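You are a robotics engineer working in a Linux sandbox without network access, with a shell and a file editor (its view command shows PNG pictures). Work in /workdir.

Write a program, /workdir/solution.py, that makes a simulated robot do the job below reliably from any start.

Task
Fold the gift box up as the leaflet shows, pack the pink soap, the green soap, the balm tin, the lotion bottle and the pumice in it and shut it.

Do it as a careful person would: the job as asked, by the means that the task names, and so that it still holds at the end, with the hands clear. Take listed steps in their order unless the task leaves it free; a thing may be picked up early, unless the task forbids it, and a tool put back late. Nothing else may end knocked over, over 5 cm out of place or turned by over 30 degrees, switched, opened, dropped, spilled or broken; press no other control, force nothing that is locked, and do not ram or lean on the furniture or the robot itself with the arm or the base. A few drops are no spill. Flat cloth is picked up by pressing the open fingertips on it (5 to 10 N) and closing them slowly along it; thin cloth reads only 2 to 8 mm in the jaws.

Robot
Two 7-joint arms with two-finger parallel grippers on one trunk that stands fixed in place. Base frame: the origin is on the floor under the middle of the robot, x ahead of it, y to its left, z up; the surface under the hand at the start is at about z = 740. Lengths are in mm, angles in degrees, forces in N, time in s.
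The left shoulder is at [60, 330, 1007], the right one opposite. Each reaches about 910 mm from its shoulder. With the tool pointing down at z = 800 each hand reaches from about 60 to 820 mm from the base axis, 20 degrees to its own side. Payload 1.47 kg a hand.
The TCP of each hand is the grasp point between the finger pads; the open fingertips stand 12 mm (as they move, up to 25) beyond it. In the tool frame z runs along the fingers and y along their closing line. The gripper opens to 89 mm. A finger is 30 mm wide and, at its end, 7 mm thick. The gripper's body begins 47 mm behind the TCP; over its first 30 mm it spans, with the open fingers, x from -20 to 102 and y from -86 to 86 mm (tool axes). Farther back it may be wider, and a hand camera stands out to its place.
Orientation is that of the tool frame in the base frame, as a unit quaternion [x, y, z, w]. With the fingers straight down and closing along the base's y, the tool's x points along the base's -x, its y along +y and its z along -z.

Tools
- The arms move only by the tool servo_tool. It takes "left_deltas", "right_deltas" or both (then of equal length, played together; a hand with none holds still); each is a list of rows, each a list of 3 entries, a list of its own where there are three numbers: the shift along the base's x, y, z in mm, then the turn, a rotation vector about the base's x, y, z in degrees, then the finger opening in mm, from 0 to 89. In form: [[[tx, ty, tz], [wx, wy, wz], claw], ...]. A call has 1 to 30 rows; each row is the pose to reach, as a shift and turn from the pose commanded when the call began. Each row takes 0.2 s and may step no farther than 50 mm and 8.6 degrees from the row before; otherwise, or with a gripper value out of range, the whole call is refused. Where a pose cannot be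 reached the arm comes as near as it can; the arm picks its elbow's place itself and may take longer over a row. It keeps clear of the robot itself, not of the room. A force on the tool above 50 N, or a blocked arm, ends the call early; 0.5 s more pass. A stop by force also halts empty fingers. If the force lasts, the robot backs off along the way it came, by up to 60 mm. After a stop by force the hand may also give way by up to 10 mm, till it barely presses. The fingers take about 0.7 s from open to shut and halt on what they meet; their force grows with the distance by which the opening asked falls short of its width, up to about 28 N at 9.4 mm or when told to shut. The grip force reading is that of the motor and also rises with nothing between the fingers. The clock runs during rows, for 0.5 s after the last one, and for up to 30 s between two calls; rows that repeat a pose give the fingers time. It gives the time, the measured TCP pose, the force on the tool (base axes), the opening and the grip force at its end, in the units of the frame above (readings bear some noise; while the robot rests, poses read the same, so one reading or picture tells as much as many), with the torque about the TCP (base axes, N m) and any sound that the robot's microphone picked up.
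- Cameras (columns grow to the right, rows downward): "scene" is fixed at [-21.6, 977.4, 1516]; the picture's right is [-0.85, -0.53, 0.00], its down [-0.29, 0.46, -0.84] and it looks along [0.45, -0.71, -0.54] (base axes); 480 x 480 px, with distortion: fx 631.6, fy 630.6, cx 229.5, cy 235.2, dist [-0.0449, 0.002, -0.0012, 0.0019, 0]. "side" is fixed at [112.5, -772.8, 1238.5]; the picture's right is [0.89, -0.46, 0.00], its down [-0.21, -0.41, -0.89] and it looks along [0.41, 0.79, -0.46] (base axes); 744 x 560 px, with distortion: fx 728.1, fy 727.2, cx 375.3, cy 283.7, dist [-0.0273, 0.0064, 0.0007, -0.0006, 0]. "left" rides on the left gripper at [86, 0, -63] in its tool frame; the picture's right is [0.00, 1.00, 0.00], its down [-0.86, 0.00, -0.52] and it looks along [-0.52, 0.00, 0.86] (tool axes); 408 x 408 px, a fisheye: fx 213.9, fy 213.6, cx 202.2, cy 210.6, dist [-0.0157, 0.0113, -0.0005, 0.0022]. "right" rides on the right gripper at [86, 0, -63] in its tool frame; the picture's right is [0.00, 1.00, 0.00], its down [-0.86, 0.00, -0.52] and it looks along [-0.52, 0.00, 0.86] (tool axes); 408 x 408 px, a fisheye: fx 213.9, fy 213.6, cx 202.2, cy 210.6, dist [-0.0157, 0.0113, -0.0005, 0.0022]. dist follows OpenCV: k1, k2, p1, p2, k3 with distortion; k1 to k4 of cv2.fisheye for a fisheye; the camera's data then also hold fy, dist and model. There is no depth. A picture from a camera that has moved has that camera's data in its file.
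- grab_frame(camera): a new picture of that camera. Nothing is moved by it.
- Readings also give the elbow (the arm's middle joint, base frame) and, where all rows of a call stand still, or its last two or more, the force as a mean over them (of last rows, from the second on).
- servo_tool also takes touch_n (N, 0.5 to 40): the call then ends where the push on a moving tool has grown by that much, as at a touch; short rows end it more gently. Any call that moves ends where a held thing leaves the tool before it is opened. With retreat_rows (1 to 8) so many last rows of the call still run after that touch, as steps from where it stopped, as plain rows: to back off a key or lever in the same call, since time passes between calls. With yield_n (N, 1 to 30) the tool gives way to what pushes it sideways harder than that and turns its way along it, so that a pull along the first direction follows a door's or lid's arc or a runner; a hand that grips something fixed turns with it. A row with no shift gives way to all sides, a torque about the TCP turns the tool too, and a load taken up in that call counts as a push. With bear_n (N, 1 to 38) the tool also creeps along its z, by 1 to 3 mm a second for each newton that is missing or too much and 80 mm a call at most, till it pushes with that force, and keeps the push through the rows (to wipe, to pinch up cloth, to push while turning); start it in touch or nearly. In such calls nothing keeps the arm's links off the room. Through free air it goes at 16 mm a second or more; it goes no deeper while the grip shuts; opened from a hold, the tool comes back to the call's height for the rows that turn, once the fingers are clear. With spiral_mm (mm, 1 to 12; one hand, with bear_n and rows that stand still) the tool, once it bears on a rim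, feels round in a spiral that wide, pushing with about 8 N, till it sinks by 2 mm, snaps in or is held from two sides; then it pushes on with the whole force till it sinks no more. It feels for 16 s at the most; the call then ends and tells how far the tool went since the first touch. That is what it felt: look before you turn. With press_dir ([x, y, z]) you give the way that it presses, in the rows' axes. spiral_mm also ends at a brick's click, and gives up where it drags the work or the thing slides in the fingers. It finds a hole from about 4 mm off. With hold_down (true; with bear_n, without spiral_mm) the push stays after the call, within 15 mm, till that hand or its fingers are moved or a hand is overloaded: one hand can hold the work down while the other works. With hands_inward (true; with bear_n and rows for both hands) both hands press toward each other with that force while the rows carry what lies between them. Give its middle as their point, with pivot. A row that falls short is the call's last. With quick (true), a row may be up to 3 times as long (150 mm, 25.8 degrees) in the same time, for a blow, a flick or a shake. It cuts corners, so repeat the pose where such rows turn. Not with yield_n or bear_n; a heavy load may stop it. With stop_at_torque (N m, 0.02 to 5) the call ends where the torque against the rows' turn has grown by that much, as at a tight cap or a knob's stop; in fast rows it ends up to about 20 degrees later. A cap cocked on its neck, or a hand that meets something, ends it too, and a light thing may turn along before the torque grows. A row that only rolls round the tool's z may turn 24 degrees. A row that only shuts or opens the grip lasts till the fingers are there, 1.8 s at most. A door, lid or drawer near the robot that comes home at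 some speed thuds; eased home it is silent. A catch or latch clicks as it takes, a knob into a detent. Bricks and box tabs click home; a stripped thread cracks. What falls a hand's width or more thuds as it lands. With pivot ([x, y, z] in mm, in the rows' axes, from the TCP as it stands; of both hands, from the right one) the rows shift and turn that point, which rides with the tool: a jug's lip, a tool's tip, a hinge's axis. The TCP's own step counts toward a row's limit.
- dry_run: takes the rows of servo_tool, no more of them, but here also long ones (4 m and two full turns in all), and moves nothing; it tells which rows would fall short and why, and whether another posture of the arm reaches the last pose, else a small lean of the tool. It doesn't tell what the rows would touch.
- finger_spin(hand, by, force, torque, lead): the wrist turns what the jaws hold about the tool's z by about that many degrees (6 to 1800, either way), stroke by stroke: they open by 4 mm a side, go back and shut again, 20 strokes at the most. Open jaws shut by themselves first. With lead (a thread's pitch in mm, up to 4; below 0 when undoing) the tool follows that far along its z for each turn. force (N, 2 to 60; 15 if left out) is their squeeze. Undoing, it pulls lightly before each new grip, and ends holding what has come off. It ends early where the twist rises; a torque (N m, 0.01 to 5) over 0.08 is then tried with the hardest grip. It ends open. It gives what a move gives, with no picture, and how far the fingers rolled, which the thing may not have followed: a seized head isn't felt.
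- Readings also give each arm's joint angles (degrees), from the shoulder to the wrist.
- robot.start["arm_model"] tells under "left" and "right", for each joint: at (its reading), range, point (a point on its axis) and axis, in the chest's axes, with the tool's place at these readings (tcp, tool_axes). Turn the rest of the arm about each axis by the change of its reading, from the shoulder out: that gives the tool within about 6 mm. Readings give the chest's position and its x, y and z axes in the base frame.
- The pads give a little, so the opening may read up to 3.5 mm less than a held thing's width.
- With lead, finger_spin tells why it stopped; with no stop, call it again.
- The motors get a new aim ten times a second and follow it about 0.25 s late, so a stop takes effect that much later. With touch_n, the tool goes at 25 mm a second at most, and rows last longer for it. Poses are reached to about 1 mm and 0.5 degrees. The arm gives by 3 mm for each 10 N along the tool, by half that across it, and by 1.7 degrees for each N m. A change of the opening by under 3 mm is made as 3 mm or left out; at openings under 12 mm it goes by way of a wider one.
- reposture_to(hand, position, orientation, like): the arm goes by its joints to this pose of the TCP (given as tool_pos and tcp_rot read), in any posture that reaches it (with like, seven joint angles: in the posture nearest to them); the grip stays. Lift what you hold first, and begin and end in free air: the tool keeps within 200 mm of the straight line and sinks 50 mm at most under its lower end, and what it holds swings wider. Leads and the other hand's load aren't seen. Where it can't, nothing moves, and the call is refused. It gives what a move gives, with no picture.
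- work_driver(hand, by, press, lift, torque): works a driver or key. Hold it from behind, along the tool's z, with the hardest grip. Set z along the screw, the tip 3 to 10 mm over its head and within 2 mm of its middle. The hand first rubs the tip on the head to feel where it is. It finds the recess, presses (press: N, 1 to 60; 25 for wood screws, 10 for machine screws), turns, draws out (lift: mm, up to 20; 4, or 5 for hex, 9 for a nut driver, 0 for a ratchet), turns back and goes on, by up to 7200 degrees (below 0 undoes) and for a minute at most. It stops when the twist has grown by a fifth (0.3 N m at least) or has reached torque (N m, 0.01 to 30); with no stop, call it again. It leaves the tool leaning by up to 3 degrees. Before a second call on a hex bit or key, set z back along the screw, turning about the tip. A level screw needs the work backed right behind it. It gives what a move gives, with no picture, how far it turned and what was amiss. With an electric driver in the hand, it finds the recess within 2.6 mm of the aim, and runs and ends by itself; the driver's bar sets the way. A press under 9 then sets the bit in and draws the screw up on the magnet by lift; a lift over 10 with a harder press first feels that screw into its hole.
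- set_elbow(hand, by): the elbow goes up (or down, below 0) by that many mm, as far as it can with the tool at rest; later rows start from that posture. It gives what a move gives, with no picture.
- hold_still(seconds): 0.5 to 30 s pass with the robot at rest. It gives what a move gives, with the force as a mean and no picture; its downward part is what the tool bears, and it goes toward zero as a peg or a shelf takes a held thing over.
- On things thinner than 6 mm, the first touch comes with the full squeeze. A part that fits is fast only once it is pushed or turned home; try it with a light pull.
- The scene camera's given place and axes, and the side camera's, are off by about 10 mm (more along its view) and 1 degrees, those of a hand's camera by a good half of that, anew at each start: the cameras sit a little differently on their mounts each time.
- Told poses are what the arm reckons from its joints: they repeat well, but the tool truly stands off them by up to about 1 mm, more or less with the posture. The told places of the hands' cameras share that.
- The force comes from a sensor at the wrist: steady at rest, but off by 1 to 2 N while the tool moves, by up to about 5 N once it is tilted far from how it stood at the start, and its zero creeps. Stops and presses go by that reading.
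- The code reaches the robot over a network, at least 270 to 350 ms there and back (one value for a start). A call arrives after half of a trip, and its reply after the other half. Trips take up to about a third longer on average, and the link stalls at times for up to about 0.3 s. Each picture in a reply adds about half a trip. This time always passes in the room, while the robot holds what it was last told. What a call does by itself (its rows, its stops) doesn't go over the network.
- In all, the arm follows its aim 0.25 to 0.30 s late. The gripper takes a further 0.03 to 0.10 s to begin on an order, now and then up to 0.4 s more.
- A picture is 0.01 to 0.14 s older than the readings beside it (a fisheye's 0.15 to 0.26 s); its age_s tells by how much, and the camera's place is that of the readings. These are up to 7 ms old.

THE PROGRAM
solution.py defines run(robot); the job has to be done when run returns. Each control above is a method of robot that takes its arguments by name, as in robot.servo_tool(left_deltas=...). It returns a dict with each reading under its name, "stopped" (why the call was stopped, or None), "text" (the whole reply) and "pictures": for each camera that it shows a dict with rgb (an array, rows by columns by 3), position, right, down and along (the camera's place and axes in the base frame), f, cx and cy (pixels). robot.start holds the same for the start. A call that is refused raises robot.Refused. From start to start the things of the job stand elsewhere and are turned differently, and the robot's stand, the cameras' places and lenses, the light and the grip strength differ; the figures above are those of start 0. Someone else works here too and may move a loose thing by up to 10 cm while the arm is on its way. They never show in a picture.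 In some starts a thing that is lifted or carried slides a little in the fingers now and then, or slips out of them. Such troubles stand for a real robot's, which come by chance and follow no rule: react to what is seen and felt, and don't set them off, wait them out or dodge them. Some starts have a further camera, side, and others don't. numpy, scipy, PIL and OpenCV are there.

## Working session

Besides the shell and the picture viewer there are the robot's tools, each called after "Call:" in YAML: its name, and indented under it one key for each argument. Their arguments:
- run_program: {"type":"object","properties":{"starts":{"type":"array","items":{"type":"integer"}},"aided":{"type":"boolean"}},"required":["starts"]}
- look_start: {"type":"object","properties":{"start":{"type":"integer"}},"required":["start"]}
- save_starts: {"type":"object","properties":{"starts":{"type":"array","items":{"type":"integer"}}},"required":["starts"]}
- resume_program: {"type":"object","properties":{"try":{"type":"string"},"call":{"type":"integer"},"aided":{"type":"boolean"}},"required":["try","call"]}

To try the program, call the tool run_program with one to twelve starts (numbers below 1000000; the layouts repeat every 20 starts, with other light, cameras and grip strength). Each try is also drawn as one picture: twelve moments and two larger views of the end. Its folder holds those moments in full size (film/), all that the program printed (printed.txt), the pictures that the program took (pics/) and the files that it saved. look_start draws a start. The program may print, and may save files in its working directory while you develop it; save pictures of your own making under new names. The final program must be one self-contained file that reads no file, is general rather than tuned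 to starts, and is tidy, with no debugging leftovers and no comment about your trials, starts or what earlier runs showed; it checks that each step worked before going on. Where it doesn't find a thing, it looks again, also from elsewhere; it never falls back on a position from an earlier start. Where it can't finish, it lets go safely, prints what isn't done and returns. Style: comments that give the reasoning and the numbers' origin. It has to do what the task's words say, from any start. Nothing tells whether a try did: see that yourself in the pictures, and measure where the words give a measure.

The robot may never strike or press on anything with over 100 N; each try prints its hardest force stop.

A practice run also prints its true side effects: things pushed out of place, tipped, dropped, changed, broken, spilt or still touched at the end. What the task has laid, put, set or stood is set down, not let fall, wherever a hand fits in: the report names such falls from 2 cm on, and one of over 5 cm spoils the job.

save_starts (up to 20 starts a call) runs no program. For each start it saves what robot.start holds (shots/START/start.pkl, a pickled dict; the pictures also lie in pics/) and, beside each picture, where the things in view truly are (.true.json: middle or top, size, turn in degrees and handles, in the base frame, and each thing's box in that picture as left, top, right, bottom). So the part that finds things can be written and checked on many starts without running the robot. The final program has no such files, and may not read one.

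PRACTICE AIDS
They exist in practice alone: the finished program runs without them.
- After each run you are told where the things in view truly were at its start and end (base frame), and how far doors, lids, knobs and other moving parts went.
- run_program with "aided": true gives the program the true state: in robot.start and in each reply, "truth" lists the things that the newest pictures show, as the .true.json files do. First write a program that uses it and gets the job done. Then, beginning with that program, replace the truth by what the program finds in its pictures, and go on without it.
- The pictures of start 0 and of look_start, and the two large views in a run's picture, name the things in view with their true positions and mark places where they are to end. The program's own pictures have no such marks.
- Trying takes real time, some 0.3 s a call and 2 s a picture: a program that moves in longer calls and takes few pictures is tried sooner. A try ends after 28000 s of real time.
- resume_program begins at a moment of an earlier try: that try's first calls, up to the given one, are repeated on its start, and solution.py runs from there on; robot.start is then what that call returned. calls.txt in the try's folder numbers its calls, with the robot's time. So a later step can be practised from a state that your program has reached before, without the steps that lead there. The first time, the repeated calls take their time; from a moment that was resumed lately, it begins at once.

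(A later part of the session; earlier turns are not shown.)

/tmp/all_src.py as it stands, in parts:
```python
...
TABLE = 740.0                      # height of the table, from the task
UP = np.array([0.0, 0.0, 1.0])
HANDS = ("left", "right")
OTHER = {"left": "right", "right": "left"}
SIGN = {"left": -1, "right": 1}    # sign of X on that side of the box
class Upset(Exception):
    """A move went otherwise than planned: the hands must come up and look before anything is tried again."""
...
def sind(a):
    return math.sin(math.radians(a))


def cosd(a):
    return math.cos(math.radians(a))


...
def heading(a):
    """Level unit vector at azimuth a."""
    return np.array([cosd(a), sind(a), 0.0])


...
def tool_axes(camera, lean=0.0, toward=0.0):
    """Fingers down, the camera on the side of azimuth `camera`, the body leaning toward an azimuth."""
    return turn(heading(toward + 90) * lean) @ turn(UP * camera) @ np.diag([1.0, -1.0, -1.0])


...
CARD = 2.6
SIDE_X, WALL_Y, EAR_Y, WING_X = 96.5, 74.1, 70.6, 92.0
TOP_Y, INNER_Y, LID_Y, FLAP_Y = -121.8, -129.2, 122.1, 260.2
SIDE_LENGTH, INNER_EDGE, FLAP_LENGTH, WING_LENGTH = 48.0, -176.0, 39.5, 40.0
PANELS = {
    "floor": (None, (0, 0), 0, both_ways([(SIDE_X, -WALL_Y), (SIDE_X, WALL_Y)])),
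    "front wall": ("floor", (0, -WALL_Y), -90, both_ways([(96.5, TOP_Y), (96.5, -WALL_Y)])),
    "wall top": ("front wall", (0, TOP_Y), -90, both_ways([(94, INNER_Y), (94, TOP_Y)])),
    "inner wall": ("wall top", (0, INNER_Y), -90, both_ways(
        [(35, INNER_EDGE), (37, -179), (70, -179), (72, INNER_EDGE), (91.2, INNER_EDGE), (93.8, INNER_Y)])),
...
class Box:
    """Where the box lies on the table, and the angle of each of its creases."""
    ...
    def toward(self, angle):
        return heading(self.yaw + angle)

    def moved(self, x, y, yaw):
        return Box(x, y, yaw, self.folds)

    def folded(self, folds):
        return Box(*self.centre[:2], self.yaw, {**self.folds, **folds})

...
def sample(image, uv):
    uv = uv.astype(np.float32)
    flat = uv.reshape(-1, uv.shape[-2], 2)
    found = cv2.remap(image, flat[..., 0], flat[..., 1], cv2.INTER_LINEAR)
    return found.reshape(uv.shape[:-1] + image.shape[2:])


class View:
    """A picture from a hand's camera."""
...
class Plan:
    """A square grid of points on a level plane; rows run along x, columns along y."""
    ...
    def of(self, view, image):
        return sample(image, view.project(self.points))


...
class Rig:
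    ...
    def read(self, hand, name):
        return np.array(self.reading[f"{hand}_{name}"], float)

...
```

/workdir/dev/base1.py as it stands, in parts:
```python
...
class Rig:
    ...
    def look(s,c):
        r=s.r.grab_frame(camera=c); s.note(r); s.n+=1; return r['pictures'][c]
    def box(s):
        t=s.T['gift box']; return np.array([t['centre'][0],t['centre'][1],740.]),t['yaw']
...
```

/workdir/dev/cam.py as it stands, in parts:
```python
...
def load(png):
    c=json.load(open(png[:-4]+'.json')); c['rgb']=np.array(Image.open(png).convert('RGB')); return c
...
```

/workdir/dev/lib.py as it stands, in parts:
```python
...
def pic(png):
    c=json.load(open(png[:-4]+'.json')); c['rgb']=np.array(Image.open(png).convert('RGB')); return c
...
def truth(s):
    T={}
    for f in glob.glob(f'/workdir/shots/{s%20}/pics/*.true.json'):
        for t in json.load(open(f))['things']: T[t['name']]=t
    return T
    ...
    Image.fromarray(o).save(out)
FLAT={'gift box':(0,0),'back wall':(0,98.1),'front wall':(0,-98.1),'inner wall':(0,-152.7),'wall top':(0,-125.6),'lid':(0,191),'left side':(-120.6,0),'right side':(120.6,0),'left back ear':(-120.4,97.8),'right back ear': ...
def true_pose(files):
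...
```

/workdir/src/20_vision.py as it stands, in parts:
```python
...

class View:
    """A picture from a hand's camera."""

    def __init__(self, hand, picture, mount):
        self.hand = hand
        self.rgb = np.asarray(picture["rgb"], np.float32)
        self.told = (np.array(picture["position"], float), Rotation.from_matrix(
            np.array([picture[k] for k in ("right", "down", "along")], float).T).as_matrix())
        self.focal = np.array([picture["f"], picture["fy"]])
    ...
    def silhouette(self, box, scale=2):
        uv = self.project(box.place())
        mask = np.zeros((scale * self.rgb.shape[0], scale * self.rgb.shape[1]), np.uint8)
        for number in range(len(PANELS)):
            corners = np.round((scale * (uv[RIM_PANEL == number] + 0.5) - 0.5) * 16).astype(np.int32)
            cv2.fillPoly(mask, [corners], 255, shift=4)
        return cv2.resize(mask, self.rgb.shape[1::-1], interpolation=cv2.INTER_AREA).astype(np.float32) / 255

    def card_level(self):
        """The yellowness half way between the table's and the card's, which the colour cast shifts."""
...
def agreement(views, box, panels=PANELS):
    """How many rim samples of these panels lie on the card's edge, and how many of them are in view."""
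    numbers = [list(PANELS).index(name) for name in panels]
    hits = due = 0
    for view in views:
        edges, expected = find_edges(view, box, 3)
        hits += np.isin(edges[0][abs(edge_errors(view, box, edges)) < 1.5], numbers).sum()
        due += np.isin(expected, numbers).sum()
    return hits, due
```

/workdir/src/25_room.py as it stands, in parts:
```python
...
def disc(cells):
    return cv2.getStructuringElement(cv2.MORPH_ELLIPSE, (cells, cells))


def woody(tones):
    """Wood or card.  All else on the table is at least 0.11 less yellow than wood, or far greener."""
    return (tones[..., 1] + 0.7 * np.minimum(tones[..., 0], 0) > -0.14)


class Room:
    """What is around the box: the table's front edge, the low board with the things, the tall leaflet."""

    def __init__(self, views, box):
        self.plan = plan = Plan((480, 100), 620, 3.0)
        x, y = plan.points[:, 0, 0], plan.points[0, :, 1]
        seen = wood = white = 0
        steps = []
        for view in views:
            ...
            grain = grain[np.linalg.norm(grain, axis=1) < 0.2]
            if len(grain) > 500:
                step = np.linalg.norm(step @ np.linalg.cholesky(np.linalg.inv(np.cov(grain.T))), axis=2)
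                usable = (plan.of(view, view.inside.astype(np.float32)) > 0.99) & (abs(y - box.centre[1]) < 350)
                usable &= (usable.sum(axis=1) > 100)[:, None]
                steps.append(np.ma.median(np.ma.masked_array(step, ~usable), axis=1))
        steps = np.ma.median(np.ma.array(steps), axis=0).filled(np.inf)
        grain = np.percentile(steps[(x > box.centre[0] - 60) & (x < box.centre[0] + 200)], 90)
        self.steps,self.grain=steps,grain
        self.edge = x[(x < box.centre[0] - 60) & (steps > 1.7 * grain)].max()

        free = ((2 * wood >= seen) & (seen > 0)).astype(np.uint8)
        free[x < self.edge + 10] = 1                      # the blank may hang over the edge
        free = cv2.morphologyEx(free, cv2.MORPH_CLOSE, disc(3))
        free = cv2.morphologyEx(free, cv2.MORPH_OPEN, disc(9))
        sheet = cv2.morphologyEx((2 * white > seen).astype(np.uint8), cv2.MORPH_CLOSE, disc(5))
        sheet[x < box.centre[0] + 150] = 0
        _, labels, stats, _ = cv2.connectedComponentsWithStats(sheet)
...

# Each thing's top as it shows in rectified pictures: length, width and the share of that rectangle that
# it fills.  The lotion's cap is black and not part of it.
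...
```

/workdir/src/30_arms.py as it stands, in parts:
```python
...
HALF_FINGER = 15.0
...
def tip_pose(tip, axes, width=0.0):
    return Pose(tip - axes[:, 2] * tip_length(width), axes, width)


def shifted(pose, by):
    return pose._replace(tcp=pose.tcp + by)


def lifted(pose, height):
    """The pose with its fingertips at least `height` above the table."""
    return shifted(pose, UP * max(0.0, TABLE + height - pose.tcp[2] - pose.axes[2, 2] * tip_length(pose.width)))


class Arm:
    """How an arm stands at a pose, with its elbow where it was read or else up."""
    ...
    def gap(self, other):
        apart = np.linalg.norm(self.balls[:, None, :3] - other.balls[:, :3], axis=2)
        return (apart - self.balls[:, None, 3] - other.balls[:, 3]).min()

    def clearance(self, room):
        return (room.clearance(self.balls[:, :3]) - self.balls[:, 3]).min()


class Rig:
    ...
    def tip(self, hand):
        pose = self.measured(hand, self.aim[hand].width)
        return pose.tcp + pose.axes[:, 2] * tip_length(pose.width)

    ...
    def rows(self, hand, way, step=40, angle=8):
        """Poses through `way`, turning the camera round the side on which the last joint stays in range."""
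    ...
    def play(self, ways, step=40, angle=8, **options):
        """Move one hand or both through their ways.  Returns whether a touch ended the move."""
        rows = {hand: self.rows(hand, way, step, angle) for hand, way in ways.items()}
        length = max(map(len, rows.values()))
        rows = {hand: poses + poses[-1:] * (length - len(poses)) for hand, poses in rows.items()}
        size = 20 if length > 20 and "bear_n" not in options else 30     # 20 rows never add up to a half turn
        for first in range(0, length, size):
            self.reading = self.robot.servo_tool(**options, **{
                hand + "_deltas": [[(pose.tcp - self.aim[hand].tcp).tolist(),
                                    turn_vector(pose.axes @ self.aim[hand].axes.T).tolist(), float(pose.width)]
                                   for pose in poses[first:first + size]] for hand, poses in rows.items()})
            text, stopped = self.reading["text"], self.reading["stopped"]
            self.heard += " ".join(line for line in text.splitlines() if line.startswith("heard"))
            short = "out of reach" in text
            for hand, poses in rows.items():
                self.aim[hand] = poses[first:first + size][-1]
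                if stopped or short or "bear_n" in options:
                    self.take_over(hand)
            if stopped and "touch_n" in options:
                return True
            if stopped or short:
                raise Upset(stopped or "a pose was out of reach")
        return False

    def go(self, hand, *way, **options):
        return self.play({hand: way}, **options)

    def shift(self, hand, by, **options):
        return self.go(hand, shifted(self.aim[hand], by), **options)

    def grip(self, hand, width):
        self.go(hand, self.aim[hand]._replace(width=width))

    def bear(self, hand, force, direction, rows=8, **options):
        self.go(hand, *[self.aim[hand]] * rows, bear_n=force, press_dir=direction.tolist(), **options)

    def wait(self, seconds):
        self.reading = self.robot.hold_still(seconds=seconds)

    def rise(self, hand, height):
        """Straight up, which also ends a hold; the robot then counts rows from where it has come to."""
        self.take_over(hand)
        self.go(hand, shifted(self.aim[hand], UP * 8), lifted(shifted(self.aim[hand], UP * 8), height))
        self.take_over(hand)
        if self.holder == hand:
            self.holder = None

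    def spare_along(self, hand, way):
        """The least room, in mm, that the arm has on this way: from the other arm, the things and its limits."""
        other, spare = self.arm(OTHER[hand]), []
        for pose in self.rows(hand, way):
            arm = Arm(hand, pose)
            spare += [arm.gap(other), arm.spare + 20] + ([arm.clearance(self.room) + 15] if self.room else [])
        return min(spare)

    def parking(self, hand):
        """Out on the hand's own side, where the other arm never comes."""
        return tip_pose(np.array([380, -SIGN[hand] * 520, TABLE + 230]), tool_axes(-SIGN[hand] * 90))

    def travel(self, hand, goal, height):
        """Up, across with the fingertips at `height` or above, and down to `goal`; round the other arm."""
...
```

View /workdir/m.png

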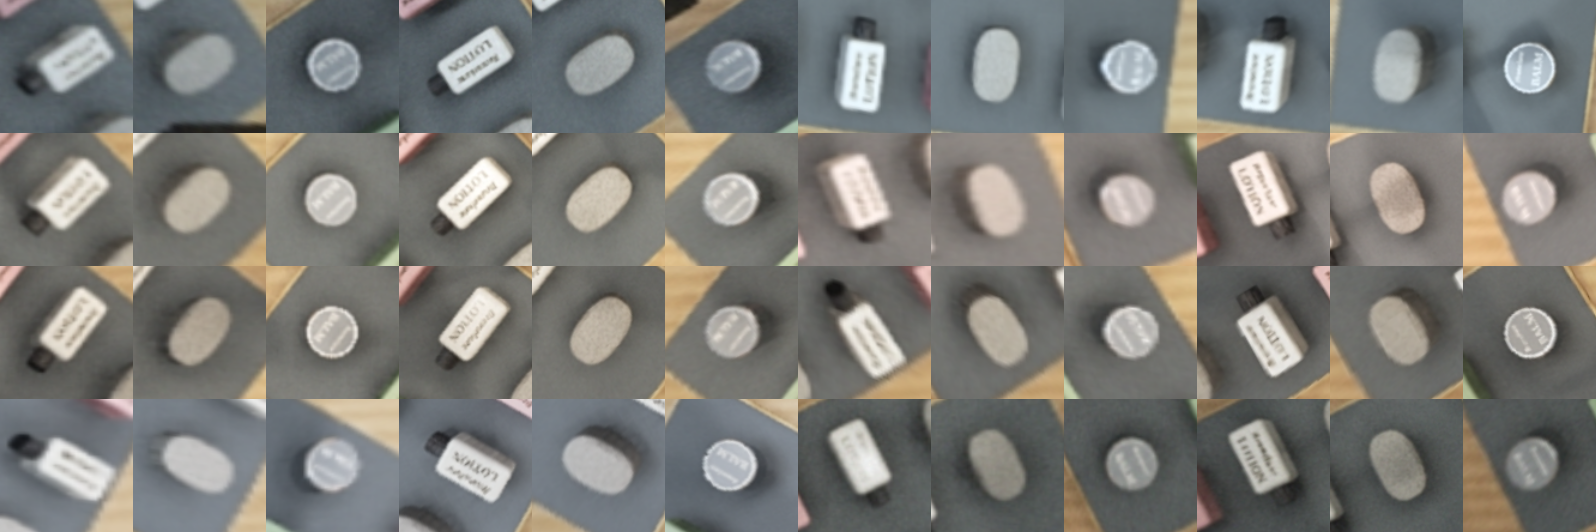

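```bash
cd /workdir; python3 - <<'E'
p='src/25_room.py'; s=open(p).read()
s=s.replace("        self.steps,self.grain=steps,grain\n","")
s=s.replace("self.edge = x[(x < box.centre[0] - 60) & (steps > 1.7 * grain)].max()","self.edge = x[(x < box.centre[0] - 60) & (steps > 1.7 * grain)].max(initial=150)")
a=s.index("# Each thing's top as it shows")
s=s[:a]+'''# Each thing's top as it shows in rectified pictures: length, width, the share of that rectangle that it
# fills, its brightness, and how much darker it is just beyond its darker end, where the lotion has its cap.
LOOKS = {"pink soap": (58, 40, 0.92, 0.1, 0.6), "green soap": (58, 40, 0.92, 0.1, 0.6),
         "balm tin": (45, 44, 0.79, 0.15, 0.65), "lotion bottle": (61, 36, 0.90, 0.33, 1.25),
         "pumice": (61, 38, 0.83, 0.08, 0.6)}
LOOK_WEIGHTS = np.array([1, 1, 60, 15, 10])
THING_HEIGHT, BOARD_HEIGHT = 20.0, 9.0
Thing = namedtuple("Thing", "name misfit place yaw")


def find_things(view, centre, reach, base=BOARD_HEIGHT):
    """The things within `reach` of `centre` that lie `base` above the table, the surest first."""
    plan = Plan(centre, reach + 50, 1.0, base + THING_HEIGHT - 2)
    tones = plan.of(view, view.tones())
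    ground = woody(tones) | (tones[..., 2] < -1.0) | (plan.of(view, view.inside.astype(np.float32)) < 0.5)
    # The tops are at least 0.35 brighter than the board beside them, even in shadow.  Wood and card are
    # given the board's brightness, so that a thing which has come to lie on them stands out as well.
    bright = np.where(ground, np.float32(-0.5), np.maximum(tones[..., 2], -0.75))
    raised = (cv2.morphologyEx(bright, cv2.MORPH_TOPHAT, np.ones((55, 55))) > 0.25) & ~ground
    pink = (tones[..., 0] > -0.06) & (tones[..., 1] < -0.17)
    green = tones[..., 1] - tones[..., 0] > 0.02
    smooth = cv2.blur(tones[..., 2], (7, 7))
    found = []
    for names, mask in ((["pink soap"], pink), (["green soap"], green),
                        (["lotion bottle", "balm tin", "pumice"], ~pink & ~green)):
        mask = cv2.morphologyEx((mask & raised).astype(np.uint8), cv2.MORPH_OPEN, disc(3))
        outlines = cv2.findContours(mask, cv2.RETR_EXTERNAL, cv2.CHAIN_APPROX_NONE)[0]
        cv2.drawContours(mask, outlines, -1, 1, cv2.FILLED)           # fills the lettering
        mask = cv2.morphologyEx(mask, cv2.MORPH_OPEN, disc(13))       # clears the board's pale rim
        for outline in cv2.findContours(mask, cv2.RETR_EXTERNAL, cv2.CHAIN_APPROX_NONE)[0]:
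            (column, row), (across, along), angle = cv2.minAreaRect(outline)
            length, width = max(along, across) + 1, min(along, across) + 1
            yaw = -angle if along > across else 90 - angle
            within = cv2.drawContours(np.zeros_like(mask), [outline], -1, 1, cv2.FILLED) > 0
            top = np.percentile(tones[within, 2], 80)
            beyond = np.array([-9, -6, -3, 3, 6, 9])
            ends = [column, row] + (beyond + np.sign(beyond) * length / 2)[:, None] * heading(yaw)[1::-1]
            looks = np.array([length, width, within.sum() / (length * width), top, top - sample(smooth, ends).min()])
            misfit, name = min((np.linalg.norm((looks - LOOKS[name]) * LOOK_WEIGHTS), name) for name in names)
            place = plan.points[0, 0] + [row, column, 0]
            if DEBUG: DEBUG.append((name,looks,place))
            if misfit < 25 and np.linalg.norm(place[:2] - centre[:2]) < reach:
                found.append(Thing(name, misfit, place, yaw))
    return sorted(found, key=lambda thing: thing.misfit)


'''
open(p,'w').write(s)
E
cat > dev/t_lot.py <<'E'
exec(open('/workdir/dev/lib.py').read())
import pickle
cal=pickle.load(open('/workdir/dev/cal.pkl','rb')); L={}; bad=[]
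for s in cal:
    T=truth(s); fr=sorted(glob.glob(f'/workdir/runs/043_start{s}/pics/*_right.png'))
    for i in (0,1,5):
        v=View('right',pic(fr[i]),cal[s]['right']); DEBUG=[0]; F=find_things(v,np.array([480,-200]),330); o=[]
        for n,l,p in DEBUG[1:]:
            q=min(LOOKS,key=lambda k:np.linalg.norm(p[:2]-T[k]['centre'][:2]))
            if np.linalg.norm(p[:2]-T[q]['centre'][:2])<14: L.setdefault(q,[]).append(l)
        for t in F:
            q=T[t.name]; o.append(f"{t.name[:3]} {t.misfit:.0f} e{np.linalg.norm(t.place[:2]-q['centre'][:2]):.0f}")
        print(s,i,' | '.join(o))
for k,l in L.items(): print(k,len(l),np.median(l,0),np.percentile(l,10,0),np.percentile(l,90,0))
E
python3 dev/t_lot.py
```

```text
1 0 bal 1 e2 | pum 1 e2 | pin 2 e1 | gre 3 e2 | lot 6 e10
1 1 pum 2 e1 | pin 3 e1 | bal 4 e3 | gre 4 e1 | lot 11 e10
1 5 pum 1 e2 | pin 3 e1 | lot 4 e10 | gre 4 e1 | bal 4 e2
2 0 bal 1 e1 | gre 2 e1 | pum 2 e1 | lot 2 e7 | pin 3 e1
2 1 pin 1 e1 | pum 1 e1 | gre 2 e1 | bal 3 e0 | lot 4 e8 | pum 16 e434
2 5 bal 2 e1 | gre 3 e1 | lot 3 e8 | pin 3 e1 | pum 5 e1
4 0 pum 1 e1 | bal 2 e1 | pin 2 e0 | gre 3 e1 | lot 7 e9 | pum 12 e320 | bal 16 e252
4 1 bal 1 e1 | pum 2 e2 | gre 2 e1 | pin 3 e1 | lot 6 e7 | pum 11 e319
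4 5 pin 2 e1 | pum 2 e0 | lot 3 e9 | gre 4 e1 | bal 5 e1 | lot 10 e216 | bal 19 e307
5 0 pin 1 e1 | pum 1 e2 | gre 2 e3 | bal 3 e2 | lot 5 e10 | pum 11 e374 | bal 16 e365 | lot 18 e337 | bal 21 e379
5 1 pum 2 e1 | gre 4 e2 | pin 4 e2 | bal 4 e2 | pum 8 e83
5 5 gre 2 e2 | pin 3 e1 | pum 3 e1 | bal 3 e1 | lot 5 e10 | pum 12 e343 | pum 23 e339
9 0 bal 3 e1 | pum 4 e2 | gre 4 e2 | lot 6 e6 | bal 14 e154
9 1 bal 1 e0 | pum 2 e1 | lot 3 e9 | gre 3 e0 | pin 3 e1
9 5 pin 1 e2 | pum 2 e3 | lot 2 e10 | gre 3 e2 | bal 3 e0
12 0 bal 3 e2 | pin 4 e5 | gre 7 e1 | pum 7 e2 | lot 8 e7
12 1 bal 3 e2 | pum 4 e2 | gre 5 e1 | lot 7 e10 | pin 18 e12
12 5 pum 2 e1 | bal 3 e1 | gre 3 e2 | pin 3 e1 | lot 6 e8 | pum 21 e228 | bal 23 e79
13 0 pum 2 e2 | gre 3 e0 | pin 4 e1 | lot 4 e8 | pin 17 e496 | pum 21 e363
13 1 bal 4 e1 | gre 4 e2 | pum 7 e2 | pin 8 e2 | lot 12 e10
13 5 pum 2 e2 | bal 3 e2 | pin 3 e1 | gre 4 e1
16 0 pum 1 e2 | bal 3 e2 | pin 3 e2 | lot 4 e10 | gre 6 e1
16 1 pum 2 e2 | bal 2 e2 | pin 3 e1 | lot 4 e8 | gre 4 e1 | bal 24 e234
16 5 pum 2 e1 | pin 2 e2 | bal 3 e2 | gre 4 e2 | lot 7 e8
pink soap 23 [58.28 40.72  0.92  0.11  0.79] [57.43 39.26  0.89  0.07  0.66] [60.05 41.61  0.93  0.16  0.86]
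green soap 24 [58.86 40.86  0.91  0.15  0.83] [57.57 40.01  0.89  0.11  0.71] [61.06 42.04  0.93  0.24  0.95]
pumice 24 [61.42 38.57  0.82  0.06  0.6 ] [60.33 37.6   0.8  -0.    0.51] [63.06 39.14  0.84  0.1   0.84]
balm tin 23 [45.   44.    0.79  0.12  0.86] [43.54 43.    0.78  0.06  0.73] [46.85 44.97  0.8   0.16  0.95]
lotion bottle 24 [63.18 38.85  0.9   0.26  1.17] [60.72 35.82  0.86  0.2   0.99] [67.58 42.69  0.92  0.33  1.35]
```

```bash
cd /workdir; python3 - <<'E'
p='src/25_room.py'; s=open(p).read()
a=s.index("LOOKS = {"); b=s.index("LOOK_WEIGHTS")
s=s[:a]+'''LOOKS = {"pink soap": (58, 40, 0.92, 0.11, 0.8), "green soap": (58, 40, 0.92, 0.15, 0.8),
         "balm tin": (45, 44, 0.79, 0.12, 0.85), "lotion bottle": (62, 37, 0.90, 0.28, 1.2),
         "pumice": (61, 38, 0.82, 0.06, 0.62)}
'''+s[b:]
s=s.replace("            if DEBUG: DEBUG.append((name,looks,place))\n","")
open(p,'w').write(s)

p='src/20_vision.py'; s=open(p).read()
s+='''def likeliest(views, box, outcomes):
    """Of the ways in which the box may be folded, the one that covers the most card and the least table."""
    cards = []
    for view in views:
        card = cv2.blur(view.yellow, (3, 3)) > view.card_level()
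        cards.append(np.where(card, 1, -1) * view.clear * (card | woody(view.tones())))

    def score(folds):
        # A panel that stands within the others' silhouette tells nothing: then it is taken to be as expected.
        doubt = 1.5 * sum(abs(angle - box.folds[name]) for name, angle in folds.items())
        return sum((view.silhouette(box.folded(folds)) * card).sum() for view, card in zip(views, cards)) - doubt

    return box.folded(max(outcomes, key=score))


'''
s=s.replace('''class View:''','''def woody(tones):
    """Wood or card.  All else on the table is at least 0.11 less yellow than wood, or far greener."""
    return tones[..., 1] + 0.7 * np.minimum(tones[..., 0], 0) > -0.14


class View:''')
s=s.replace("    return hits, due\n\n","    return hits, due\n\n\n")
s=s.replace("\n\n\n\n","\n\n\n")
open(p,'w').write(s)
p='src/25_room.py'; s=open(p).read()
a=s.index("def woody"); b=s.index("class Room")
s=s[:a]+s[b:]
open(p,'w').write(s)

p='src/30_arms.py'; s=open(p).read()
s=s.replace('''        size = 20 if length > 20 and "bear_n" not in options else 30     # 20 rows never add up to a half turn
''','''        size = 20                                    # so many rows never add up to a half turn
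''')
a=s.index("    def spare_along"); b=s.index("    def parking")
s=s[:a]+'''    def spare_along(self, hand, way):
        """The least room, in mm, that the arm has on this way: from the other arm, the things and its limits."""
        other, spare = self.arm(OTHER[hand]), []
        for pose in self.rows(hand, way):
            arm = Arm(hand, pose)
            spare += [arm.gap(other), arm.spare + 20] + ([arm.clearance(self.room) + 15] if self.room else [])
        return min(spare)

'''+s[b:]
open(p,'w').write(s)
E
cat > src/40_steps.py <<'E'
# ---------------------------------------------------------------- the steps

class Stance(namedtuple("Stance", "hand x y z camera lean toward width", defaults=(0, 0, 0))):
    """A hand's pose in the box frame: its fingertips' place, its axes as in tool_axes, and its opening."""

    def at(self, box):
        axes = tool_axes(box.yaw + self.camera, self.lean, box.yaw + self.toward)
        return tip_pose(box.at(self.x, self.y, self.z), axes, self.width)


class Step:
    """One fold, or another piece of the job.

    stances:  the poses that it needs room for; the hand looks from above the first
    folds:    the angles at which it leaves its creases
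    outcomes: the states, good and bad, that the pictures afterwards have to tell apart
    least:    the angle from which on the crease of the step's name counts as folded
    """

    def __init__(self, name, hand, stances, folds, least):
        self.name, self.hand, self.stances, self.folds, self.least = name, hand, stances, folds, least
        self.outcomes = [{name: angle} for angle in range(0, 121, 8)]
        self.made = False

    def done(self, box):
        return self.made and box.folds[self.name] >= self.least


class Flap(Step):
    """Lift a panel by its cut edge, with the side of a fingertip, and fold it over to `final`."""

    def __init__(self, name, hand, crease, length, final, rest, least, push=12, dwell=0, lever=0.72):
        self.crease, self.out, self.length, self.lever = crease, PANELS[name][2], length, lever * length
        self.hand, self.final, self.push, self.dwell = hand, final, push, dwell
        stances = [self.finger(length + 7, 0), self.pressing(min(final, 140)), self.pressing(final)]
        super().__init__(name, hand, stances, {name: rest}, least)

    def finger(self, out, z):
        """The finger with its inner face `out` from the crease."""
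        return Stance(self.hand, *(self.crease + (out + HALF_FINGER) * heading(self.out)[:2]), z, self.out)

    def pressing(self, angle):
        """The finger with its lower edge on the outer face of the panel, when that stands at `angle`."""
        return self.finger(self.lever * cosd(angle) + CARD / 2 * sind(angle),
                           self.lever * sind(angle) + CARD / 2 * (1 - cosd(angle)))

    def raise_edge(self, rig, box):
        """Nothing fits under the card, so friction has to carry its edge: push on it and go along its arc."""
        hand, length, out, along = self.hand, self.length, box.toward(self.out), box.toward(self.out + 90)
        first = box.folds[self.name] if box.folds[self.name] > 12 else 0
        edge, z = length * cosd(first), length * sind(first) - 6
        rig.approach(hand, self.finger(length + 7, max(z, 9)).at(box))
        zero = rig.force(hand)
        if not first:
            rig.shift(hand, -13 * UP, touch_n=2.5, step=2.5)
            z = rig.tip(hand)[2] - TABLE - 0.4
            if abs(z) > 2.5:
                raise Upset(f"the finger did not meet the table beside the {self.name}")
        rig.go(hand, self.finger(edge + 6, z).at(box), self.finger(edge - 4, z).at(box), step=2.5)
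        for _ in range(4):
            force = rig.force(hand) - zero
            missing = self.push - force @ out + 0.5 * max(0, force[2])     # less the friction on the table
            if missing < 2:
                break
            rig.shift(hand, -out * min(4, missing / 2), step=2)
        start, angles = rig.aim[hand], [first] + [angle for angle in (4, 10, 18, 30, 45) if angle > first]
        for low, high in zip(angles, angles[1:]):
            rig.go(hand, *[shifted(start, out * (length * cosd(angle) - edge) + UP * length * (sind(angle) - sind(first)))
                           for angle in np.linspace(low, high, 4)[1:]])
            force = rig.force(hand) - zero
            if high < 45 and force @ out < self.push / 4:
                raise Upset(f"the edge of the {self.name} slipped off the finger")
            # Keep up the push, and give way sideways; the arm's stiffness is about 2.5 and 5 N/mm there.
            start = shifted(start, along * np.clip(force @ along / 5, -1, 1)
                            - out * np.clip((self.push - force @ out) / 2.5, -1.5, 2))

    def work(self, job):
        rig, box = job.rig, job.box
        self.raise_edge(rig, box)
        arc = [self.pressing(angle).at(box) for angle in np.linspace(90, self.final, 1 + (self.final - 82) // 8)]
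        rig.go(self.hand, *arc, step=7)
        if self.dwell:
            rig.wait(self.dwell)         # a crease that is held over sets farther
        rig.go(self.hand, *arc[::-1], self.finger(self.length + 7, self.lever).at(box), step=15)


class Ear(Step):
    """Sweep an ear of a raised side inward with a fingertip, round its upright crease."""

    def __init__(self, side, end, final, rest, least, dwell=0):
        self.hand, self.end, self.final, self.dwell = side, 1 if end == "back" else -1, final, dwell
        name = f"{side} {end} ear"
        super().__init__(name, side, [self.finger(0, 30), self.finger(80), self.finger(115), self.finger(final)],
                         {name: rest}, least)

    def finger(self, angle, gap=0):
        """On the ear's outer face 34 mm from its crease, and low, where a loose side gives least."""
        off = HALF_FINGER + gap
        x = SIDE_X - 34 * sind(angle) + off * cosd(angle)
        y = self.end * (EAR_Y + 34 * cosd(angle) + off * sind(angle)) + CARD / 2
        return Stance(self.hand, SIGN[self.hand] * x, y, 14, 90 - 90 * SIGN[self.hand])

    def work(self, job):
        rig, box = job.rig, job.box
        first = np.clip(box.folds[self.name] - 35, 0, 45)
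        rig.approach(self.hand, self.finger(first, 0 if first else 30).at(box))
        rig.go(self.hand, *[self.finger(angle).at(box) for angle in np.linspace(first, self.final, 14)], step=10)
        if self.dwell:
            rig.wait(self.dwell)
        rig.go(self.hand, *[self.finger(angle).at(box) for angle in np.linspace(self.final, 45, 9)], step=10)


class FrontWall(Flap):
    """Stand the front wall up, roll the inner wall over the ears and snap its tabs into the floor."""

    CREASED = {"wall top": 14, "inner wall": 66}
    SPRUNG = {"front wall": 52, "wall top": 31, "inner wall": 72}
    LOCKED = {"front wall": 89.5, "wall top": 79.5, "inner wall": 99.7, "left side": 89.3, "right side": 89.3,
              "left front ear": 89.6, "right front ear": 89.6}
    # The fingertip's way (Y, z): over the wall, down on the inner wall's edge, and after it into the corner.
    OVER = [(-91, 59), (-75, 64), (-55, 71), (-36, 62), (-22, 55)]
    DOWN = [(-25, 37), (-30, 29), (-37, 23), (-44, 18), (-50, 15), (-54, 11), (-58, 9)]

    def __init__(self):
        # Pushed by its far edge, the strip would buckle at its two inner creases.  So these are folded
        # first, and the wall is then lifted by the bend that they make.
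        self.inner = Flap("inner wall", "right", (0, TOP_Y), TOP_Y - INNER_EDGE, 135, 66, 40)
        super().__init__("front wall", "right", (0, -WALL_Y), -WALL_Y - INNER_Y + 0.4, 90, 89.5, 80, lever=0.62)
        self.ridge = Stance("left", -78, -70, 64, 90, 35, 180)
        self.stances = self.inner.stances + [self.rolling(-22, 55), self.ridge]
        self.folds = self.LOCKED
        flat = dict.fromkeys(self.SPRUNG, 0)
        self.outcomes = [{**flat, **folds} for folds in ({}, self.CREASED, self.SPRUNG, self.LOCKED)]

    @staticmethod
    def rolling(y, z):
        return Stance("right", 25, y, z, -90)       # off the middle, which leaves room for the other hand

    def work(self, job):
        rig, box = job.rig, job.box
        if box.folds["inner wall"] < self.inner.least:
            self.inner.work(job)
        rig.approach("right", self.finger(self.length + 35, 9).at(box))
        self.raise_edge(rig, box)
        rig.go("right", self.pressing(90).at(box), step=7)
        rig.go("right", *[self.rolling(*place).at(box) for place in self.OVER], step=5)
        rig.go("right", *[self.rolling(*place).at(box) for place in self.DOWN], step=3)
        rig.bear("right", 10, -box.Y)
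        # This finger now keeps the wall from springing back, and holds the box down in the other's stead.
        rig.bear("right", 20, -UP, rows=12, hold_down=True)
        rig.rise("left", 75)
        rig.holder = "right"
        rig.go("left", *[self.ridge._replace(**place).at(box) for place in (
            {"x": -85, "y": 40, "z": 85}, {"x": -85, "z": 85}, {})], step=25)
        rig.shift("left", -14 * UP, touch_n=3, step=3)
        rig.heard = ""
        for force in (12, 20, 30, 37):
            if rig.heard.count("click") < 2:
                rig.bear("left", force, -UP)
        rig.rise("left", 85)
        rig.rise("right", 0)
        rig.shift("right", 25 * box.Y + 10 * UP)
        if "click" not in rig.heard:
            raise Upset("the tabs did not click")


class BackWall(Step):
    """Take the lid by a wing and swing it up with the back wall.  That springs back to about 39 degrees."""

    def __init__(self):
        self.wide = Stance("right", WING_X + 8, 185, 16, 90, 8, 90, 70)
        super().__init__("back wall", "right", [self.wide, self.pinching(45), self.pinching(89)], {"back wall": 39}, 25)

    def pinching(self, angle):
        y, z = self.wide.y - WALL_Y, self.wide.z - CARD / 2
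        return Stance("right", WING_X, WALL_Y + y * cosd(angle) - z * sind(angle),
                      CARD / 2 + y * sind(angle) + z * cosd(angle), 90, self.wide.lean - angle, 90)

    def work(self, job):
        rig, box = job.rig, job.box
        rig.approach("right", self.wide.at(box))
        pinch = self.pinching(0).at(box)
        rig.go("right", *[pinch._replace(width=width) for width in (40, 20, 0)])
        rig.grip("right", 0)
        if not 1 < rig.read("right", "width") < 7:
            rig.grip("right", 70)
            raise Upset("the jaws missed the wing")
        rig.go("right", *[self.pinching(angle).at(box) for angle in np.linspace(0, 89, 20)], step=12)
        rig.wait(8)
        rig.go("right", *[self.pinching(angle).at(box) for angle in np.linspace(89, 45, 7)], step=12)
        free = shifted(rig.aim["right"], 8 * box.X)._replace(width=70)
        rig.go("right", free, free, free, free)
        rig.shift("right", -70 * free.axes[:, 2])


class Pack(Step):
    """Put a thing into its place in the box."""

    def __init__(self, name, width, x, y, camera):
        self.width, self.slot = width, Stance("right", x, y, CARD + 1, camera, width=width - 10)
        super().__init__(name, "right", [self.slot], {}, 0)
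        self.outcomes = []

    def done(self, box):
        return self.made

    def work(self, job):
        rig = job.rig
        thing, base = job.find(self.name)
        pose = job.grasp(thing, base, self.width + 24)
        rig.travel("right", lifted(pose, base + 45), job.height())
        # Someone may have moved it meanwhile.
        if not any(np.linalg.norm(seen.place - thing.place) < 9 and seen.name == self.name
                   for seen in find_things(job.look("right"), thing.place, 30, base)):
            raise Upset(f"the {self.name} is no longer where it was seen")
        if rig.go("right", pose, touch_n=5, step=5) and rig.tip("right")[2] > TABLE + base + 8:
            raise Upset(f"the fingers met something beside the {self.name}")
        rig.grip("right", self.slot.width)
        if abs(rig.read("right", "width") - self.width) > 4:
            rig.grip("right", pose.width)
            raise Upset(f"the jaws missed the {self.name}")
        job.carry(self.slot)
        rig.shift("right", -UP * 30, touch_n=3, step=3)
        rig.grip("right", self.width + 6)
        rig.rise("right", 70)
        if self.name not in job.look_inside():
            raise Upset(f"the {self.name} is not to be seen in the box")


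class Shut(Step):
    """Squeeze the wings in from both sides, lead the lid down by them, and press it home."""

    def __init__(self):
        ends = [self.squeezing(hand, *angles, x=x) for hand in HANDS[::-1]
                for angles, x in (((39, 0), 136), ((90, 0), 91), ((90, 62), 125))]
        super().__init__("lid", "right", ends + [self.pressing(91)], {
            "back wall": 90, "lid": 90, "left wing": 88, "right wing": 88}, 80)
        self.outcomes = [{"back wall": wall, "lid": lid} for wall in range(30, 91, 10) for lid in range(0, 91, 10)]

    @staticmethod
    def squeezing(hand, wall, lid, x, above=26.0, drift=0.0):
        """A fingertip's inner edge at `x`, on the wing 100 mm from the lid's crease and `above` its face."""
        height = LID_Y - WALL_Y
        y = WALL_Y + height * cosd(wall) + 100 * cosd(wall + lid) - above * sind(wall + lid) - drift
        z = CARD / 2 + height * sind(wall) + 100 * sind(wall + lid) + above * cosd(wall + lid)
        outward = 90 - 90 * SIGN[hand]
        # Leaning out by 8 degrees, only the tip touches, and the lid can turn about it.
        return Stance(hand, SIGN[hand] * (x + HALF_FINGER * cosd(8)), y, z - HALF_FINGER * sind(8), outward, 8, outward)

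    @staticmethod
    def pressing(lid):
        """A finger on top of the lid, 116 mm from its crease, with the back wall upright."""
        return Stance("left", -10, WALL_Y - 116 * sind(lid) + HALF_FINGER + CARD / 2 * cosd(lid),
                      50 + 116 * cosd(lid) + CARD / 2 * sind(lid), 90)

    def lead_down(self, job):
        rig, box = job.rig, job.box
        wall, lid = box.folds["back wall"], box.folds["lid"]

        def both(places):
            rig.play({hand: [self.squeezing(hand, *place).at(box) for place in places] for hand in HANDS}, step=9)

        for hand in HANDS[::-1]:
            rig.travel(hand, self.squeezing(hand, wall, lid, 136, 12).at(box), job.height())
        # In along the arc of the wings' edges, to 1 mm past upright.
        both([(wall, lid, WING_X + 39 * cosd(angle), 26 + 39 * (sind(angle) - 1)) for angle in (40, 50, 60, 70, 80, 88)]
             + [(wall, lid, WING_X - 1)])
        both([(angle, lid, WING_X - 1) for angle in np.linspace(wall, 90, 17)])
        # Drawing forward all the while keeps the back wall upright against the ears; the box slides along.
        both([(90, angle, WING_X - 1, 26, (angle - lid) / 3) for angle in np.linspace(lid, 62, 19)])
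        both([(90, 62, x, 26, (62 - lid) / 3) for x in (97, 125)])
        job.box = box.moved(*box.at(0, (lid - 62) / 3)[:2], box.yaw).folded({**self.folds, "lid": 60})

    def work(self, job):
        rig = job.rig
        if job.box.folds["lid"] < 50:
            self.lead_down(job)
            job.inspect([self])
            if job.box.folds["lid"] < 50 or job.box.folds["back wall"] < 78:
                raise Upset("the wings did not go in")
        box = job.box
        rig.travel("left", self.pressing(42).at(box), job.height())
        rig.go("left", *[self.pressing(angle).at(box) for angle in np.linspace(42, 91, 12)], touch_n=12, step=6)
        if rig.tip("left")[2] > TABLE + 54:
            raise Upset("the lid does not go home")


class Group(namedtuple("Group", "holder force steps")):
    """Steps that are done under one hold: the holding finger's stance and how hard it presses."""


def side_step(side, hand):
    # Folded to 130 degrees for 10 s, a side stays at 76.
    return Flap(side + " side", hand, (SIGN[side] * SIDE_X, 0), SIDE_LENGTH, 130, 76, 62, dwell=10)


def floor_hold(hand, side, y=0, swing=0):
    """On the floor and leaning away from the side that is worked on."""
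    away = 90 + 90 * SIGN[side] + swing
    return Stance(hand, -SIGN[side] * 30, y, CARD, away, 20, away)


def first_sides():
    """The flat blank cannot be slid, so one side has to be raised wherever it lies: all the ways to do that."""
    return [Group(floor_hold(OTHER[hand], side, y, swing), 28, [side_step(side, hand)])
            for swing in (0, 40, -40, 80, -80) for y in (0, 35, -35) for side in HANDS for hand in (side, OTHER[side])]


def later_groups(first):
    """The rest of the leaflet's steps, after the side named `first` is up."""
    second = OTHER[first]

    def ears(side):
        return [Ear(side, end, 155, 76, 55) for end in ("front", "back")]

    def wing(side):
        # A wing has to stay springy, as the lid is led by it: folded no farther than upright, it rests at 44.
        # The back ear is folded again now that the side stands firm, or the lid's wing would land on it.
        return [Flap(side + " wing", side, (SIGN[side] * WING_X, 205), WING_LENGTH - 1, 90, 44, 28, push=11),
                Ear(side, "back", 158, 91, 55, dwell=2)]

    # The flap has to rest past upright to find its way in behind the front wall.
    flap = Flap("flap", "left", (0, FLAP_Y), FLAP_LENGTH + 0.5, 172, 99, 80, push=13, dwell=5)
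    return [
        Group(floor_hold(first, second), 28, [side_step(second, second)] + ears(second)),
        Group(floor_hold(second, first), 24, ears(first)),
        Group(Stance("left", 0, 48, CARD, 90, 30, 90), 28, [FrontWall()]),
        Group(Stance("right", 20, 178, CARD, -40, 30, -20), 34, [flap] + wing("left")),
        Group(Stance("left", -20, 190, CARD, 180, 30, 180), 30, wing("right")),
        Group(floor_hold("left", "right", -10), 25, [BackWall()]),
        # Three in front and two behind, clear of where the wings and the flap will come down.
        Group(None, 0, [Pack("pink soap", 38, -54, -26, -90), Pack("green soap", 38, 54, -26, -90),
                        Pack("balm tin", 44, 46, 35, -90), Pack("lotion bottle", 32, -36, 33, 180),
                        Pack("pumice", 38, 0, -22, -90)]),
        Group(None, 0, [Shut()])]


E
cat > dev/t_gap.py <<'E'
exec(open('/workdir/dev/lib.py').read())
for first in HANDS:
  for pose in ((430,170,-90),(430,200,-60),(380,280,-75)):
    box=Box(*pose,{first+' side':76}); print(first,pose)
    for g in later_groups(first):
        o=[]
        if g.holder: H=Arm(g.holder.hand,g.holder.at(box))
        for st in g.steps:
            box2=box.folded(st.folds)
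            if g.holder:
                gaps=[round(Arm(s.hand,s.at(box)).gap(H)) for s in st.stances if s.hand!=g.holder.hand]
                up=round(Arm(st.hand,lifted(st.stances[0].at(box),130)).gap(H))
                P=box2.place(); P=P[P[:,2]>TABLE+8]
                hb=(np.linalg.norm(H.balls[:,None,:3]-P,axis=2)-H.balls[:,3:]).min()
                o.append(f"{st.name} {gaps} up {up} hb {hb:.0f}")
            if isinstance(st,FrontWall): o.append(f"ridge {Arm('left',st.ridge._replace(z=52,x=-90).at(box)).gap(Arm('right',st.rolling(-52,3).at(box))):.0f} {Arm('left',st.ridge._replace(z=85,x=-85).at(box)).gap(Arm('right',st.rolling(-52,3).at(box))):.0f}")
            box=box2
        if o: print('   ',' | '.join(o))
E
python3 dev/t_gap.py
```

```text
left (430, 170, -90)
    right side [101, 27, 27] up 113 hb 21 | right front ear [111, 39, 29, 18] up 84 hb 21 | right back ear [113, 52, 31, 20] up 148 hb 21
    left front ear [111, 50, 29, 18] up 139 hb 21 | left back ear [113, 52, 31, 20] up 148 hb 21
    front wall [124, 53, 53, 0] up 40 hb 6 | ridge 48 38
    flap [55, 8, 4] up 105 hb 19 | left wing [110, 68, 68] up 151 hb 19 | left back ear [100, 38, 44, 67] up 150 hb 19
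    right wing [103, 61, 61] up 137 hb 7 | right back ear [113, 65, 75, 95] up 115 hb 7
    back wall [151, 69, 42] up 165 hb 10
left (430, 200, -60)
    right side [101, 27, 27] up 142 hb 21 | right front ear [111, 50, 29, 18] up 105 hb 21 | right back ear [113, 52, 31, 20] up 148 hb 21
    left front ear [111, 50, 29, 18] up 102 hb 21 | left back ear [113, 52, 31, 20] up 148 hb 21
    front wall [175, 89, 89, 22] up 129 hb 6 | ridge 48 38
    flap [55, 8, 4] up 105 hb 19 | left wing [110, 68, 68] up 151 hb 19 | left back ear [100, 38, 44, 67] up 136 hb 19
    right wing [103, 61, 61] up 144 hb 7 | right back ear [113, 65, 77, 96] up 119 hb 7
    back wall [140, 69, 42] up 160 hb 10
left (380, 280, -75)
    right side [101, 27, 27] up 107 hb 21 | right front ear [111, 37, 26, 18] up 82 hb 21 | right back ear [110, 43, 31, 20] up 141 hb 21
    left front ear [111, 50, 29, 18] up 136 hb 21 | left back ear [111, 52, 31, 20] up 148 hb 21
    front wall [150, 69, 69, 9] up 66 hb 6 | ridge 48 38
    flap [55, 8, 4] up 105 hb 19 | left wing [110, 68, 68] up 151 hb 19 | left back ear [100, 38, 44, 67] up 150 hb 19
    right wing [103, 61, 61] up 128 hb 7 | right back ear [113, 65, 74, 95] up 111 hb 7
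    back wall [150, 67, 42] up 165 hb 10
right (430, 170, -90)
    left side [101, 27, 27] up 142 hb 21 | left front ear [111, 50, 29, 18] up 139 hb 21 | left back ear [113, 52, 31, 20] up 148 hb 21
    right front ear [111, 39, 29, 18] up 84 hb 21 | right back ear [113, 52, 31, 20] up 148 hb 21
    front wall [124, 53, 53, 0] up 40 hb 6 | ridge 48 38
    flap [55, 8, 4] up 105 hb 19 | left wing [110, 68, 68] up 151 hb 19 | left back ear [100, 38, 44, 67] up 150 hb 19
    right wing [103, 61, 61] up 137 hb 7 | right back ear [113, 65, 75, 95] up 115 hb 7
    back wall [151, 69, 42] up 165 hb 10
right (430, 200, -60)
    left side [101, 27, 27] up 140 hb 21 | left front ear [111, 50, 29, 18] up 102 hb 21 | left back ear [113, 52, 31, 20] up 148 hb 21
    right front ear [111, 50, 29, 18] up 105 hb 21 | right back ear [113, 52, 31, 20] up 148 hb 21
    front wall [175, 89, 89, 22] up 129 hb 6 | ridge 48 38
    flap [55, 8, 4] up 105 hb 19 | left wing [110, 68, 68] up 151 hb 19 | left back ear [100, 38, 44, 67] up 136 hb 19
    right wing [103, 61, 61] up 144 hb 7 | right back ear [113, 65, 77, 96] up 119 hb 7
    back wall [140, 69, 42] up 160 hb 10
right (380, 280, -75)
    left side [101, 27, 27] up 142 hb 21 | left front ear [111, 50, 29, 18] up 136 hb 21 | left back ear [111, 52, 31, 20] up 148 hb 21
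    right front ear [111, 37, 26, 18] up 82 hb 21 | right back ear [110, 43, 31, 20] up 141 hb 21
    front wall [150, 69, 69, 9] up 66 hb 6 | ridge 48 38
    flap [55, 8, 4] up 105 hb 19 | left wing [110, 68, 68] up 151 hb 19 | left back ear [100, 38, 44, 67] up 150 hb 19
    right wing [103, 61, 61] up 128 hb 7 | right back ear [113, 65, 74, 95] up 111 hb 7
    back wall [150, 67, 42] up 165 hb 10
```

```bash
cd /workdir; cat > dev/t_opt.py <<'E'
exec(open('/workdir/dev/lib.py').read())
import itertools
G=later_groups('left'); folds={'left side':76}
for k,g in enumerate(G[:5]):
    if k in (2,3,4):
        res=[]; h=g.holder
        opts={2:itertools.product((0,-15),(48,56),(90,105,120),(25,30),(90,105,120,135)),
              3:itertools.product((15,35,55),(165,178),(0,-20,-40,-60),(25,30),(0,-15,-30,-45)),
              4:itertools.product((-20,-5,10),(190,178),(180,),(20,25,30),(180,))}[k]
        for x,y,c,l,t in opts:
            s=h._replace(x=x,y=y,camera=c,lean=l,toward=t); gs=[];hb=[]
            for pose in ((430,170,-90),(400,260,-65)):
                box=Box(*pose,folds); H=Arm(s.hand,s.at(box))
                for st in g.steps:
                    gs+=[Arm(q.hand,q.at(box)).gap(H) for q in st.stances if q.hand!=s.hand]
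                P=box.place(); P=P[P[:,2]>TABLE+8]; hb.append((np.linalg.norm(H.balls[:,None,:3]-P,axis=2)-H.balls[:,3:]).min())
            low=(H.balls[4:,2]-H.balls[4:,3]).min()-TABLE
            res.append((min(min(gs),2*min(hb)+8,2*low),round(min(gs)),round(min(hb)),round(low),x,y,c,l,t))
        for r in sorted(res)[::-1][:8]: print(k,r[1:])
    for st in g.steps: folds.update(st.folds)
E
python3 dev/t_opt.py
```

```text
2 (21, 8, 21, -15, 48, 120, 25, 120)
2 (25, 6, 16, 0, 48, 120, 30, 120)
2 (20, 7, 21, -15, 48, 120, 25, 135)
2 (19, 5, 17, 0, 56, 120, 30, 105)
2 (18, 9, 17, 0, 48, 120, 30, 105)
2 (17, 7, 21, 0, 56, 120, 25, 135)
2 (17, 7, 21, 0, 56, 120, 25, 120)
2 (17, 4, 20, -15, 56, 120, 25, 105)
3 (40, 18, 18, 55, 165, 0, 30, -30)
3 (35, 19, 21, 55, 165, -60, 30, -15)
3 (35, 30, 17, 55, 165, 0, 30, -15)
3 (34, 36, 20, 55, 165, -40, 30, -15)
3 (34, 18, 17, 55, 178, 0, 30, -45)
3 (34, 19, 18, 55, 178, -20, 30, -45)
3 (34, 13, 20, 55, 178, -60, 30, -30)
3 (42, 21, 16, 55, 165, -20, 30, -30)
4 (36, 15, 22, -20, 190, 180, 20, 180)
4 (33, 15, 22, -20, 178, 180, 20, 180)
4 (48, 10, 21, -20, 190, 180, 25, 180)
4 (48, 10, 21, -20, 178, 180, 25, 180)
4 (61, 7, 16, -20, 190, 180, 30, 180)
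4 (55, 7, 16, -20, 178, 180, 30, 180)
4 (21, 10, 22, -5, 190, 180, 20, 180)
4 (20, 10, 22, -5, 178, 180, 20, 180)
```

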